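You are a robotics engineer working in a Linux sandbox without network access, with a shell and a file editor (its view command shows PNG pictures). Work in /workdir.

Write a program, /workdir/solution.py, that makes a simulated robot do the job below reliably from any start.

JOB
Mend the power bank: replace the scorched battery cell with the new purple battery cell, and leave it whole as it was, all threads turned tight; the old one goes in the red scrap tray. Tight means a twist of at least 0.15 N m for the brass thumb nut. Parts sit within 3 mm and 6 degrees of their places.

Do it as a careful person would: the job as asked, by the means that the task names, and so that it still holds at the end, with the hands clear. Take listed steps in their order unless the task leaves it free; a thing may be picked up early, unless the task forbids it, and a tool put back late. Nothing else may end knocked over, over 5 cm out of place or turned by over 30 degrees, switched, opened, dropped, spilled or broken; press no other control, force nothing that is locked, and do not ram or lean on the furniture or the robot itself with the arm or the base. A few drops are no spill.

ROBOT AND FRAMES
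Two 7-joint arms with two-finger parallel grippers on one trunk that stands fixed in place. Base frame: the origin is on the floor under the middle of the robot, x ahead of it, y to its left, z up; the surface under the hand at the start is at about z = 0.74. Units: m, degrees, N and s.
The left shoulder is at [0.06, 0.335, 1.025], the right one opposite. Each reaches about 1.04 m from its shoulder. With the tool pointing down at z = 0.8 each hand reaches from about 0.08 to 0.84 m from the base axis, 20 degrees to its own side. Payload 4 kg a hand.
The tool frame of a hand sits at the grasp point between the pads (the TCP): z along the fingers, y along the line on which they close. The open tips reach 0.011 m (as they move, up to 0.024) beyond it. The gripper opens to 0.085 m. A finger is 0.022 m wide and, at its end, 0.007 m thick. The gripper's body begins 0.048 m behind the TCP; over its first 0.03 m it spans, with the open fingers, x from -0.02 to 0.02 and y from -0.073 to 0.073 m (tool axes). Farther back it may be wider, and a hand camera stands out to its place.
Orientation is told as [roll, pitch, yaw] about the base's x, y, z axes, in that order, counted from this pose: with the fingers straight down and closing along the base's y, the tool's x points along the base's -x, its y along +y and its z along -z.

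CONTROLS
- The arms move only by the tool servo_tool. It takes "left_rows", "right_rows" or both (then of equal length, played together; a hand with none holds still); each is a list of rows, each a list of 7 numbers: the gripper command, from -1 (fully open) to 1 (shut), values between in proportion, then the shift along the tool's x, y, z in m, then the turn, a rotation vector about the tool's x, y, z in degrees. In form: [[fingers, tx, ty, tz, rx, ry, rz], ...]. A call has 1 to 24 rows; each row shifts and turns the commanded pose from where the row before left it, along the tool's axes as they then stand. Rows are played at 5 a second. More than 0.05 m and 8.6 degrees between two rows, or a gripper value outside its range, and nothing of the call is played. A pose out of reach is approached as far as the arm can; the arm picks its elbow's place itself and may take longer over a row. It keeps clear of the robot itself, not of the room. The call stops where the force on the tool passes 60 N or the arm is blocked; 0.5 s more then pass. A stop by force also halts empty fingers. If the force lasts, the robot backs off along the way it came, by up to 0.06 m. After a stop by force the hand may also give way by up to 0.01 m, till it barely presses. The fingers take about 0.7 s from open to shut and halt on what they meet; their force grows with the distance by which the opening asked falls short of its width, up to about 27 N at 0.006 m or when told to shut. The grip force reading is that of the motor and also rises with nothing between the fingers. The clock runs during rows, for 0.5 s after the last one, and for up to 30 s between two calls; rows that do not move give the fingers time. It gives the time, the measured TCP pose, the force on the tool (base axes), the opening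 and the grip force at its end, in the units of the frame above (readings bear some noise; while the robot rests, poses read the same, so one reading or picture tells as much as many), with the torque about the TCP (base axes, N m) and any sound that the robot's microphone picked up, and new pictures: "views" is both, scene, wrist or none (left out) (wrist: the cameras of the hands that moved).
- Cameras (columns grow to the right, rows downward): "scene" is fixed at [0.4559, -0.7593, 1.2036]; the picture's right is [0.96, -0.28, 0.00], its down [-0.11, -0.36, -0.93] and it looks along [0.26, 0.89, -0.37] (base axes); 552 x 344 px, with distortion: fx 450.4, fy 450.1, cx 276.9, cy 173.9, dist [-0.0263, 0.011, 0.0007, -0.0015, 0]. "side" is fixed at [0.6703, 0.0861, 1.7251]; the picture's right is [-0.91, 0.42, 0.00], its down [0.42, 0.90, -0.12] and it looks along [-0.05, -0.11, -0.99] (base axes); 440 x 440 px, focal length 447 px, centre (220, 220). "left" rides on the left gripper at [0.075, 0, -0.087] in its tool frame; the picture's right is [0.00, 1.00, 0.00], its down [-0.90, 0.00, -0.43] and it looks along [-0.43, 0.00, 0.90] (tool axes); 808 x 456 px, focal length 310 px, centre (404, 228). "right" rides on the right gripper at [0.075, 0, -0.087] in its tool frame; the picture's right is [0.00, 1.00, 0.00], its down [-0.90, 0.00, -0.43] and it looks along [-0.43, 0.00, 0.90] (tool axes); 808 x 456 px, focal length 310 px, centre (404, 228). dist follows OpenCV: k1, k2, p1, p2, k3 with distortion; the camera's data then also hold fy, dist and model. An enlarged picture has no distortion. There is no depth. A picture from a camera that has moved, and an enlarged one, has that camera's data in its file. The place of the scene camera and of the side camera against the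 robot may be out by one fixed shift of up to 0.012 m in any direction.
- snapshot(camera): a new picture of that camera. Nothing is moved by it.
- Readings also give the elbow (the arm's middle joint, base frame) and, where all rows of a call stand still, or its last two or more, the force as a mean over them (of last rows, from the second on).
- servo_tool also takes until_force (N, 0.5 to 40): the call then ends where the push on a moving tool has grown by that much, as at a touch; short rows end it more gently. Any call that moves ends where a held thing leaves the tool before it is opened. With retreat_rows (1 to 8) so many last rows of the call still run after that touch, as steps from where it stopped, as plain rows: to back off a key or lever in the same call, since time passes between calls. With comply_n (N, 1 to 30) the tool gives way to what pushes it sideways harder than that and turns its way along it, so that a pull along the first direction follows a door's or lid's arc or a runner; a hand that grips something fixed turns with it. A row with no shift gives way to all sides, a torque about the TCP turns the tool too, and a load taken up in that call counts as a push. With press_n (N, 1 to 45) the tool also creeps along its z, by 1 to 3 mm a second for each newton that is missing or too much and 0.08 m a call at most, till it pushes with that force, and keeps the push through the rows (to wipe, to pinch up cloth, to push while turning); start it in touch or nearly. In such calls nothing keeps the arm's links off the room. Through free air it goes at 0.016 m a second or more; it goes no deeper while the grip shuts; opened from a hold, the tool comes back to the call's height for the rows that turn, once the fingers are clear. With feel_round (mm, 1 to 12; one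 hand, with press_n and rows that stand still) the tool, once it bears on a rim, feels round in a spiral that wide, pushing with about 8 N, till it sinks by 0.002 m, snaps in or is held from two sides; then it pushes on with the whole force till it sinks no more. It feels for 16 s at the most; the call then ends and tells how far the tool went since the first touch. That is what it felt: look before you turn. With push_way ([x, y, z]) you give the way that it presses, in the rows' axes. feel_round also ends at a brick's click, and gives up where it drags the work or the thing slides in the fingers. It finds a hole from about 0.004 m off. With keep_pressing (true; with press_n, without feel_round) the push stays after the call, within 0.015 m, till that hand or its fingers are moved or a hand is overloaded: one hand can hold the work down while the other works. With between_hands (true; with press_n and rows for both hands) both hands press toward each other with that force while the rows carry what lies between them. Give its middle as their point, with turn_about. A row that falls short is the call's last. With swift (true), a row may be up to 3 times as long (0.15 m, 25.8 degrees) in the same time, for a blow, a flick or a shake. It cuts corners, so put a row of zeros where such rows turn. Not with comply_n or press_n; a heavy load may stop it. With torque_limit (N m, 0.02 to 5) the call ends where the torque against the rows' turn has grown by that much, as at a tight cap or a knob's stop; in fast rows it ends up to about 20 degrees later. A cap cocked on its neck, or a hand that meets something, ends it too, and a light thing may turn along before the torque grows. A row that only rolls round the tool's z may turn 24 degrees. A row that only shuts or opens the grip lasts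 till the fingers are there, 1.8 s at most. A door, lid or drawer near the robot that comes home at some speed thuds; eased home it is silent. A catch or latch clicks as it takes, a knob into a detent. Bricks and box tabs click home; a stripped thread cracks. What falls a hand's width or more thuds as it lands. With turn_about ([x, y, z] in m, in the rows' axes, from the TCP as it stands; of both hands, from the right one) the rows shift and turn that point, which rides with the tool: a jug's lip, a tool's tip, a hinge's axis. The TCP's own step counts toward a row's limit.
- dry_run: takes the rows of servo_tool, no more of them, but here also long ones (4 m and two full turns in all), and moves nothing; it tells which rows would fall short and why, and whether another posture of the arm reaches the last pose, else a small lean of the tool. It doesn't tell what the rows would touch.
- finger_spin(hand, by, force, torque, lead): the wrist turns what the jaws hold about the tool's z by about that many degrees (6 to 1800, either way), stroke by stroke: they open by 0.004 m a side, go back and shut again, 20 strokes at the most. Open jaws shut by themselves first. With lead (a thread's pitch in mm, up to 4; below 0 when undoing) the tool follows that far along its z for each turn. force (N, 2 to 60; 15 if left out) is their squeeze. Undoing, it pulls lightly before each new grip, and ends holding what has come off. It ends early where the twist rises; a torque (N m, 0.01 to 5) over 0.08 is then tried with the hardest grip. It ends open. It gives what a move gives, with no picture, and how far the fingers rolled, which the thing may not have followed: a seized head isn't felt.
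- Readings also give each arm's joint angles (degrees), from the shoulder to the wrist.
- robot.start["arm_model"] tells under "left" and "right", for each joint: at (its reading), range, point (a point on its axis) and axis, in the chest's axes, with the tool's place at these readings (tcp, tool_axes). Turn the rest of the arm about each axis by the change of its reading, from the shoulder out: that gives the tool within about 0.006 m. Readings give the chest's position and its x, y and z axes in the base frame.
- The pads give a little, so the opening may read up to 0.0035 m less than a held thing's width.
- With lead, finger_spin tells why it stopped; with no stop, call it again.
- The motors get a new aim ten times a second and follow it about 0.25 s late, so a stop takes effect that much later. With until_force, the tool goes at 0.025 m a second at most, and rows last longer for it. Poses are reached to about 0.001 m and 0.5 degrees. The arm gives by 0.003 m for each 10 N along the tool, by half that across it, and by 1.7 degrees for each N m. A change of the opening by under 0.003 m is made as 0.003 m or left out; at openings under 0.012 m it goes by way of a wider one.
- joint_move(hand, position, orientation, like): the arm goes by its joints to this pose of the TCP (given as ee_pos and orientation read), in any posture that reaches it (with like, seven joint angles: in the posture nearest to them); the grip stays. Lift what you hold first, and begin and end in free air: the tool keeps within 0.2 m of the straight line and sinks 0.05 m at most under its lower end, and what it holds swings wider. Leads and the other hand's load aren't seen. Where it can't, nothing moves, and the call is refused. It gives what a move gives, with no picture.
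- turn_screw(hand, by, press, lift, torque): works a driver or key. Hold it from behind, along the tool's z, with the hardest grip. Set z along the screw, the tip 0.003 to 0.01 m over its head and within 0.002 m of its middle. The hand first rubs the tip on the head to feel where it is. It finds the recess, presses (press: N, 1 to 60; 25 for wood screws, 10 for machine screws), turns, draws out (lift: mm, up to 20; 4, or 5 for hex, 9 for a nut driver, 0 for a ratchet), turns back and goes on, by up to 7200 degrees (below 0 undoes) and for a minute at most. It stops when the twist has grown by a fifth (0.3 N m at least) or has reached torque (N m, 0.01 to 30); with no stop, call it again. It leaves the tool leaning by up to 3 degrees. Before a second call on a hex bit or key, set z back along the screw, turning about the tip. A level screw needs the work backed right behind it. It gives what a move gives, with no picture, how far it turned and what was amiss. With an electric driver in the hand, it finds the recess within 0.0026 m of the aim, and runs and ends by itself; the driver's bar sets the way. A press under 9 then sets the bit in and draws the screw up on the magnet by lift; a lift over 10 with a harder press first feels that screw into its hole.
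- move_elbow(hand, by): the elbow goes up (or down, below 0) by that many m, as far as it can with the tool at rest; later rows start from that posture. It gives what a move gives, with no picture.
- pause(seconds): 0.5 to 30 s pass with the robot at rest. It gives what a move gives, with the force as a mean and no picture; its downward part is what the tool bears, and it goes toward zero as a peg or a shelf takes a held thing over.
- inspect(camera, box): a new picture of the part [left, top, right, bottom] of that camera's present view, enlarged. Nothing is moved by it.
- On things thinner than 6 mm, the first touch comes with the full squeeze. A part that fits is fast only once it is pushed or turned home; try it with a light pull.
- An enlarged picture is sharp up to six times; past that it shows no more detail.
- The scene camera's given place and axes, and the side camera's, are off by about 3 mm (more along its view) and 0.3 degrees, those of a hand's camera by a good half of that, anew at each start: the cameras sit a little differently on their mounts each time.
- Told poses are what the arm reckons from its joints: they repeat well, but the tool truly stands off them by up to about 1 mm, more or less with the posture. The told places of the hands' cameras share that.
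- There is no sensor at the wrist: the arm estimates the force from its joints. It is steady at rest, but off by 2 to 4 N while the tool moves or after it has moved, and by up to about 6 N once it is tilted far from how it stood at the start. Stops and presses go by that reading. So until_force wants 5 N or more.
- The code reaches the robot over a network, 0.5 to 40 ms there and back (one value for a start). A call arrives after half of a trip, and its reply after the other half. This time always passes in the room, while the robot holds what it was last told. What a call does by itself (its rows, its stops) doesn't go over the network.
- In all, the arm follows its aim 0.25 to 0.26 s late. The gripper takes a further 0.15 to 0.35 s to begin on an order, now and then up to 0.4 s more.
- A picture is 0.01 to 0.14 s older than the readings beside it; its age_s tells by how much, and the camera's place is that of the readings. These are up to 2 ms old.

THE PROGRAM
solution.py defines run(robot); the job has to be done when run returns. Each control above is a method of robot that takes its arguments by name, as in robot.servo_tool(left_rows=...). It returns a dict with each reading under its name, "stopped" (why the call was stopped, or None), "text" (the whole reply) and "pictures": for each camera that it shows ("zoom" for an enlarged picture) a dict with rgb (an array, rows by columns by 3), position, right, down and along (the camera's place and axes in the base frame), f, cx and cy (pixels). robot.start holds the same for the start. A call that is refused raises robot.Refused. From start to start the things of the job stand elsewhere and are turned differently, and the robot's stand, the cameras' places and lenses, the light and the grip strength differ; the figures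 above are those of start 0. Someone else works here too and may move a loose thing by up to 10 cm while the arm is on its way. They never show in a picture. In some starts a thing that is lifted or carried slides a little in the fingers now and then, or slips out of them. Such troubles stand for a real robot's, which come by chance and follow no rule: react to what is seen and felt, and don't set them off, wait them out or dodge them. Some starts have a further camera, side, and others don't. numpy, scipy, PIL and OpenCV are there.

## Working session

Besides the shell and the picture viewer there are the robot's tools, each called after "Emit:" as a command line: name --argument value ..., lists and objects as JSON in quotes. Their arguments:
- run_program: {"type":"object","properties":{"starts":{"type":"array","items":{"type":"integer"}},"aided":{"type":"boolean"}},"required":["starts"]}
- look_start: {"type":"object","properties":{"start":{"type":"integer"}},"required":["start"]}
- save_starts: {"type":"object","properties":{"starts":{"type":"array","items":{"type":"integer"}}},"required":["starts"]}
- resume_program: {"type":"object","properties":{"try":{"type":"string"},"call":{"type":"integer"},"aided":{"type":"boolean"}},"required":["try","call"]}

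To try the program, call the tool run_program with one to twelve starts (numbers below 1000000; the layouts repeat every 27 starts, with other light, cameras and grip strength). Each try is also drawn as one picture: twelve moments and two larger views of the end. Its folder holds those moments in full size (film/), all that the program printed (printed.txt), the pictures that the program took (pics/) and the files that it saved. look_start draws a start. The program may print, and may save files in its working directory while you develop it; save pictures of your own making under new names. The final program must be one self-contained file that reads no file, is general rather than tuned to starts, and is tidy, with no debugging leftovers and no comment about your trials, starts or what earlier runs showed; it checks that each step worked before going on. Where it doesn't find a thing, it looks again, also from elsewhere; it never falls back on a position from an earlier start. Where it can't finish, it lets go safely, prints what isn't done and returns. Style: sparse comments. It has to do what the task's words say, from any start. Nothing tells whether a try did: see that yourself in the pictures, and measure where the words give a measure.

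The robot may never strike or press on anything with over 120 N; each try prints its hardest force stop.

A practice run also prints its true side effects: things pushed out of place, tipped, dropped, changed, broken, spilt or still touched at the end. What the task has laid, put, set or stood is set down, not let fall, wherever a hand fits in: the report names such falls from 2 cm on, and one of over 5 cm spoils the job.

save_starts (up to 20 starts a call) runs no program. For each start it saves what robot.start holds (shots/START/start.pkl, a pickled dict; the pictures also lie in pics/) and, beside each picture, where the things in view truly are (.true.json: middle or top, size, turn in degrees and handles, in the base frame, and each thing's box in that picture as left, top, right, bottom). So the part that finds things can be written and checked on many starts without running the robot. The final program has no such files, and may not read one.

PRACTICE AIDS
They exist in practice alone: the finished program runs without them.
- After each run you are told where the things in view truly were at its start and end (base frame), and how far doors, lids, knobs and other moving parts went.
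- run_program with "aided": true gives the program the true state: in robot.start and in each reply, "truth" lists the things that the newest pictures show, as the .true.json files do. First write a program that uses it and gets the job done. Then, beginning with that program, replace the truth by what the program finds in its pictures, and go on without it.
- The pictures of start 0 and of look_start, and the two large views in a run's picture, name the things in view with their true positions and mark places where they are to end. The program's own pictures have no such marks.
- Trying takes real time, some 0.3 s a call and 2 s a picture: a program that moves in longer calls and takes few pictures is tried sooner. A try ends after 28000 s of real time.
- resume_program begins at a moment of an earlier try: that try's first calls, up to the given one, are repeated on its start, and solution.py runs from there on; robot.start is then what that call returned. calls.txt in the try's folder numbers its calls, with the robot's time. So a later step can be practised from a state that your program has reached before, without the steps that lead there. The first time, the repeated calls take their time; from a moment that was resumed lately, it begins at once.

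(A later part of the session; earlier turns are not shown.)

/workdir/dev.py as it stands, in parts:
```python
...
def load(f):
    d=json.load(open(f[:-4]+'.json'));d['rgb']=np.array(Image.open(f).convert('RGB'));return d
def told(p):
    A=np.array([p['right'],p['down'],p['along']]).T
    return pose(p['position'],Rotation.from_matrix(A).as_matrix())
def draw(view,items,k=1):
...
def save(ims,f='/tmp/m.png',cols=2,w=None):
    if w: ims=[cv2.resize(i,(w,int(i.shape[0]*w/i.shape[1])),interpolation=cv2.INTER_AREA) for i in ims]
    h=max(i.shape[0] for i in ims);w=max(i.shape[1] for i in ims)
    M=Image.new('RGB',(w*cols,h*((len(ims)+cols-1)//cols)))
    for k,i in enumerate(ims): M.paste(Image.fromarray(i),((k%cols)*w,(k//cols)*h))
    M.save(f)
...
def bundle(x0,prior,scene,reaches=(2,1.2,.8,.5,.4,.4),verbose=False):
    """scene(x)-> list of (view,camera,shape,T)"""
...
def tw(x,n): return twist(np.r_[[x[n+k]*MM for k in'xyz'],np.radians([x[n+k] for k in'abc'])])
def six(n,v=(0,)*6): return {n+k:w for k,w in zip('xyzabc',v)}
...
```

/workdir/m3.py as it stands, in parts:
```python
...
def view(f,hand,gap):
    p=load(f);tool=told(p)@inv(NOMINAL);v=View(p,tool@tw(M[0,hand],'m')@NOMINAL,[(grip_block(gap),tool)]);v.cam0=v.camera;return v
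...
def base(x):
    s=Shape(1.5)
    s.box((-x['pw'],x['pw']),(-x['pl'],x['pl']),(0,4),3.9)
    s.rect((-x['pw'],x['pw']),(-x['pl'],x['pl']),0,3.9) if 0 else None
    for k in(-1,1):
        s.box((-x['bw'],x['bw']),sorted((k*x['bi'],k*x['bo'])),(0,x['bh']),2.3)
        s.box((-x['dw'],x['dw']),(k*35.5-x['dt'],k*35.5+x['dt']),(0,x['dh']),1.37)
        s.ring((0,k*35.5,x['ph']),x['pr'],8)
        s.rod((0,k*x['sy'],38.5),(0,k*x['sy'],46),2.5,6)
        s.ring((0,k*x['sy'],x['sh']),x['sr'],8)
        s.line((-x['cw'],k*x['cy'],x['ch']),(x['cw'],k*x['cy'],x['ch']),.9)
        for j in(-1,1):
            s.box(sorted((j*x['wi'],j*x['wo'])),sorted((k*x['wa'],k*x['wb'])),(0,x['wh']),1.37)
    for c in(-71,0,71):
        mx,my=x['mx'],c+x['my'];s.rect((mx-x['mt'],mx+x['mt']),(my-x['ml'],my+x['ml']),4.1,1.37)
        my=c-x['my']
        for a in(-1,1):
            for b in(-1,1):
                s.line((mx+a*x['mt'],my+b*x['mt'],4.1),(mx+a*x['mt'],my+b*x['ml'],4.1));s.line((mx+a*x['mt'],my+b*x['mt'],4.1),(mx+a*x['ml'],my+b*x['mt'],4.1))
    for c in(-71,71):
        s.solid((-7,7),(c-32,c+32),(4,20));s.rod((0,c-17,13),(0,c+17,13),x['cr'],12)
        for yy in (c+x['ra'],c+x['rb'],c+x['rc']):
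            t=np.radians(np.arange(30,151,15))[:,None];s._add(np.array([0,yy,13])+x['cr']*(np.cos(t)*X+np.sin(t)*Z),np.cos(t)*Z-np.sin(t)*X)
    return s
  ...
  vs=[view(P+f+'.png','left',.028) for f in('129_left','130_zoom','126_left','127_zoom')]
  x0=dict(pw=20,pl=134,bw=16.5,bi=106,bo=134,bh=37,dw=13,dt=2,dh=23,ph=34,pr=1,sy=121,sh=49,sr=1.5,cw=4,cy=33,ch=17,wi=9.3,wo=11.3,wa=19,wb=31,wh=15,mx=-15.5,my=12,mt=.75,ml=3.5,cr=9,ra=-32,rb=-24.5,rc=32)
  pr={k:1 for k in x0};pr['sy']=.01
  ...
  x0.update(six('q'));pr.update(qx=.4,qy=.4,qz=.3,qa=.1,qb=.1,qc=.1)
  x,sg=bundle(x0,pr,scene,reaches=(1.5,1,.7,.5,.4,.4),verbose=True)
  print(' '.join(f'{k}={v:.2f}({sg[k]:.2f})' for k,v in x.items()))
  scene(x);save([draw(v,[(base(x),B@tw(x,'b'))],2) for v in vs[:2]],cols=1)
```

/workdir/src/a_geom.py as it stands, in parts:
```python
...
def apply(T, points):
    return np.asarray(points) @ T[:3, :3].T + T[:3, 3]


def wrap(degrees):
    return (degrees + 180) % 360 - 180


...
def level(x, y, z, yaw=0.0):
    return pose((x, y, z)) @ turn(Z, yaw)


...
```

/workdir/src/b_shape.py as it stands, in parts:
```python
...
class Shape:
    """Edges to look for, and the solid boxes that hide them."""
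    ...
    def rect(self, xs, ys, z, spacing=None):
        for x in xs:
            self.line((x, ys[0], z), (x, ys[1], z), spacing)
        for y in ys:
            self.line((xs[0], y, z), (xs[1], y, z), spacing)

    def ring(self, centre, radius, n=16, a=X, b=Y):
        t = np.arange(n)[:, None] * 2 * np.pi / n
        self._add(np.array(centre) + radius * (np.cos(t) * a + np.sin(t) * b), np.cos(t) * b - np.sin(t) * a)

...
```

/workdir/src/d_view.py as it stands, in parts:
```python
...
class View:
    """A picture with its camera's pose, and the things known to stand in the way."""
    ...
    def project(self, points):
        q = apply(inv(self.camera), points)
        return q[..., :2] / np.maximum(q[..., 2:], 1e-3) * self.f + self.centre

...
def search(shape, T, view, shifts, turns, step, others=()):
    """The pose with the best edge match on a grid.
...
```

View /tmp/m.png

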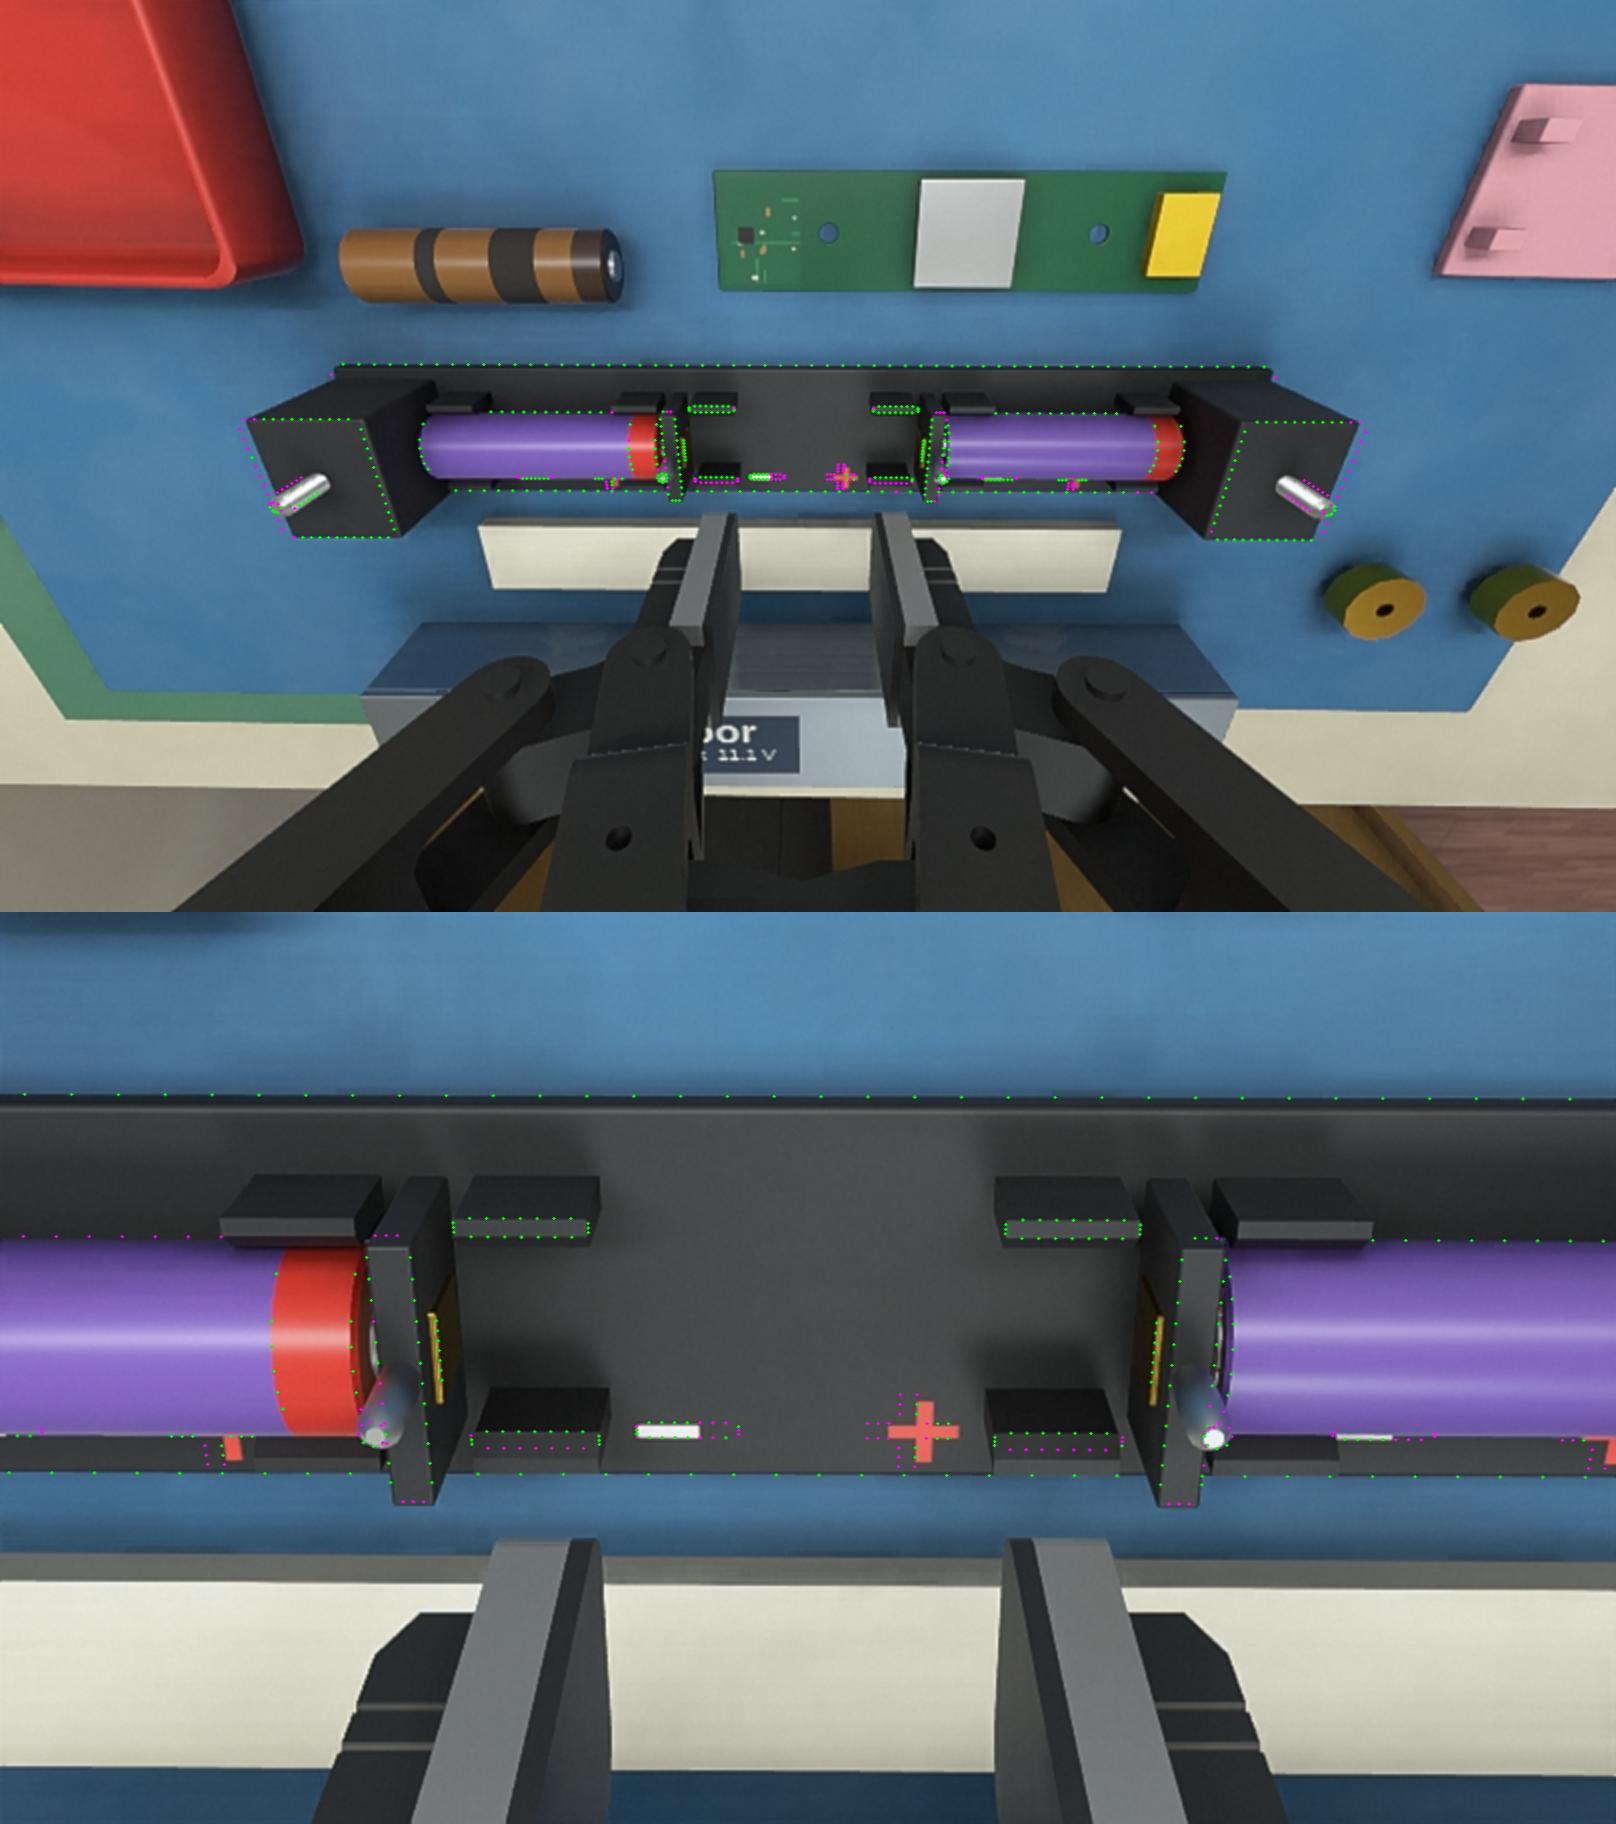

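```bash
cd /workdir && python3 - <<'EOF'
s=open('m3.py').read()
s=s.replace("bo=134,bh=37","bo=132,bh=36.5").replace("my=12,","my=14,").replace("mx=-15.5","mx=-15").replace("ra=-32,rb=-24.5","ra=-31.2,rb=-24.1").replace("wi=9.3,wo=11.3","wi=9.5,wo=11.5").replace("dh=23","dh=22.5").replace("wh=15","wh=14.5")
s=s.replace("3.9) if 0 else None","3.9)").replace("(1.5,1,.7,.5,.4,.4)","(1,.7,.5,.4,.4,.3)")
s=s.replace("save([draw","save([draw").replace("for v in vs[:2]],cols=1)","[300:620] for v in vs[:1]],cols=1)")
open('m3.py','w').write(s)
EOF
python3 m3.py
cat > m4.py <<'EOF'
__name__='x'
exec(open('m3.py').read())
def board(x):
    s=Shape()
    s.box((-x['w'],x['w']),(-65,65),(0,1.6));s.box((-x['sw'],x['sw']),(-x['sl'],x['sl']),(0,x['sh']))
    s.box((-x['cw'],x['cw']),(x['ca'],x['cb']),(0,x['ch']))
    for k in(-1,1): s.ring((0,k*x['hy'],1.6),x['hr'],12)
    return s
def ret(x):
    s=Shape();s.box((-x['w'],x['w']),(-102,102),(0,6))
    for k in(-1,1): s.ring((0,k*x['hy'],6),x['hr'],12)
    return s
def cover(x):
    s=Shape();s.box((-x['w'],x['w']),(-x['l'],x['l']),(0,35));s.rect((-x['lw'],x['lw']),(x['la'],x['lb']),35+x['lh'])
    for k in(-1,1): s.ring((0,k*121,35),x['hr'],12)
    return s
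ims=[]
def run(name,f,x0,groups,pr0={}):
    pr={k:1 for k in x0};pr.update(pr0);x0=dict(x0);G=[]
    for i,(vs,T) in enumerate(groups):
        sc,T=search(f(x0),T,vs[0],((X,4),(Y,4)),(Z,np.arange(-2,2.1,.5)),.5);G.append((vs,T));x0.update(six(f'g{i}'));pr.update({f'g{i}z':.5,f'g{i}a':.3,f'g{i}b':.3})
    def scene(x):
        s=f(x);return [(v,v.cam0,s,T@tw(x,f'g{i}')) for i,(vs,T) in enumerate(G) for v in vs]
    x,sg=bundle(x0,pr,scene,reaches=(1.5,1,.7,.5,.4,.3),verbose=True)
    print(name,' '.join(f'{k}={v:.2f}({sg[k]:.2f})' for k,v in x.items() if k[0]!='g' or k[2]=='z'))
    v,_,s,T=scene(x)[0];ims.append(draw(v,[(s,T)]))
V=lambda fs,h,g,P=P:[view(P+f+'.png',h,g) for f in fs.split()]
run('board',board,dict(w=15,sw=13,sl=13,sh=6,cw=10.5,ca=-62,cb=-48,ch=4,hy=35.5,hr=2.7),[(V('055_zoom 054_right','right',.035),level(.6515,-.042,.774,1)),(V('055_zoom 054_right','right',.035,Q),level(.6515,-.042,.774,1)),(V('063_zoom 062_right','right',.026),level(.6515,-.042,.804,1)),(V('126_left','left',.028),level(.711,-.083,.745,1))])
run('ret',ret,dict(w=12,hy=35.5,hr=2.4),[(V('074_right 075_zoom','right',.024),level(.6515,-.042,.806,1)),(V('093_right','right',.085,Q),level(.606,-.041,.745,1)),(V('088_right 089_zoom','right',.035,Q),level(.606,-.041,.745,1))])
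run('cover',cover,dict(w=20,l=134,lw=15,la=1,lb=96,lh=0.1,hr=3.25),[(V('040_right','right',.06),level(.6515,-.042,.749,1)),(V('044_right 045_zoom','right',.04),level(.6515,-.042,.804,1))]+[(V('000_left','left',.085,'shots/0/pics/'),level(.655,-.04,.749,0))],dict(lh=.1))
save(ims)
EOF
python3 m4.py
```

```text
median mm [0.09, 0.03, 0.18, 0.05]
pw=20.20(0.02) pl=134.00(1.00) bw=16.55(0.08) bi=105.64(0.17) bo=132.41(0.19) bh=36.26(0.15) dw=13.52(0.05) dt=1.90(0.02) dh=22.36(0.09) ph=34.23(0.17) pr=1.05(0.06) sy=121.00(0.01) sh=49.32(0.31) sr=1.32(0.31) cw=4.00(1.00) cy=32.88(0.08) ch=17.54(0.19) wi=10.03(0.03) wo=12.14(0.05) wa=19.03(0.06) wb=31.23(0.06) wh=14.22(0.08) mx=-15.18(0.03) my=13.15(0.04) mt=0.75(0.02) ml=3.21(0.05) cr=8.74(0.05) ra=-31.20(0.07) rb=-24.07(0.09) rc=31.85(0.07) bx=-0.45(0.05) by=-0.22(0.02) bz=-0.75(0.11) ba=0.01(0.03) bb=-0.01(0.05) bc=-0.05(0.02) qx=-0.06(0.21) qy=-0.43(0.19) qz=-0.44(0.14) qa=0.04(0.06) qb=-0.03(0.07) qc=-0.01(0.05)
median mm [0.03, 0.13, 0.03, 0.15, 0.02, 0.09, 0.07]
board w=15.21(0.03) sw=12.95(0.03) sl=12.74(0.03) sh=6.49(0.06) cw=10.96(0.04) ca=-62.58(0.07) cb=-48.48(0.05) ch=4.83(0.10) hy=35.72(0.06) hr=2.44(0.05) g0z=-1.26(0.08) g1z=-1.02(0.08) g2z=-0.88(0.08) g3z=-0.48(0.41)
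median mm [0.05, 0.05, 0.06, 0.06, 0.12]
ret w=12.15(0.03) hy=35.42(0.10) hr=2.02(0.05) g0z=-0.94(0.25) g1z=-0.55(0.15) g2z=0.06(0.34)
median mm [0.1, 0.03, 0.03, 0.27]
cover w=19.82(0.06) l=133.56(0.37) lw=12.94(0.04) la=0.05(0.38) lb=96.00(1.00) lh=0.19(0.10) hr=3.43(0.41) g0z=-0.27(0.38) g1z=-0.19(0.27) g2z=0.16(0.47)
```

```bash
cd /workdir && cat > m5.py <<'EOF'
exec(open('dev.py').read())
import collections
S=collections.defaultdict(list);ims=[]
for s in range(27):
  for cam in('left','right','side'):
    f=f'shots/{s}/pics/000_{cam}.png';p=load(f);v=View(p,told(p));T=json.load(open(f[:-4]+'.true.json'))['things']
    hsv=cv2.cvtColor(cv2.GaussianBlur(p['rgb'],(0,0),.7).astype(np.float32)/255,cv2.COLOR_RGB2HSV)
    if cam=='right' and s%3==0: ims.append(p['rgb'])
    for t in T:
        if 'centre' not in t: continue
        c=np.array(t['centre']);P=level(*c,t['yaw']+90);n=t['name']
        offs={'blue work mat':[(-70,0,3),(-70,-80,3),(60,-50,3),(-70,200,3)],'brass thumb nut':[(7,0,7),(-7,0,7)],'red scrap tray':[(0,0,-8)],'purple battery cell':[(0,0,0)],'cell cradle':[(0,0,-3)],'power bank cover':[(0,-50,18)]}.get(n,[])
        for o in offs:
            u=v.project(apply(P,np.array(o)*MM))
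            if (u>3).all() and (u<v.size-4).all() and (cam=='side' or u[1]<250): S[n].append(hsv[int(u[1]+.5),int(u[0]+.5)])
for n,a in S.items():
    a=np.array(a)
    if 'tray' in n or 'cradle' in n: a[:,0]=wrap(a[:,0])
    print(n,len(a));print(np.percentile(a,[0,5,15,50,85,95,100],axis=0).T)
save(ims,cols=3,w=540)
EOF
python3 m5.py
```

```text
blue work mat 243
[[  0.723 202.41  204.178 206.667 208.61  209.548 260.   ]
 [  0.011   0.436   0.459   0.504   0.536   0.555   0.784]
 [  0.153   0.404   0.447   0.518   0.615   0.654   0.749]]
power bank cover 45
[[ 27.692  30.857  42.428 190.909 215.4   221.85  330.   ]
 [  0.005   0.019   0.032   0.063   0.098   0.126   0.149]
 [  0.369   0.431   0.483   0.596   0.735   0.841   0.992]]
purple battery cell 32
[[251.25  252.174 255.084 259.373 266.906 272.064 272.239]
 [  0.339   0.346   0.357   0.408   0.448   0.466   0.478]
 [  0.329   0.359   0.461   0.575   0.643   0.723   0.729]]
brass thumb nut 166
[[ 27.273  36.116  38.057  41.18   49.507  64.486 220.   ]
 [  0.034   0.085   0.23    0.597   0.754   0.799   0.826]
 [  0.267   0.376   0.438   0.596   0.934   0.992   1.   ]]
cell cradle 29
[[-15.319 -14.609 -10.861  -6.522   0.804  33.405  60.   ]
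 [  0.066   0.158   0.254   0.286   0.309   0.333   0.337]
 [  0.478   0.608   0.685   0.761   0.885   0.904   0.949]]
red scrap tray 33
[[-0.652  1.189  2.024  3.333  4.77   5.072  5.567]
 [ 0.538  0.585  0.615  0.653  0.722  0.745  0.776]
 [ 0.486  0.534  0.56   0.663  0.753  0.819  0.949]]
```

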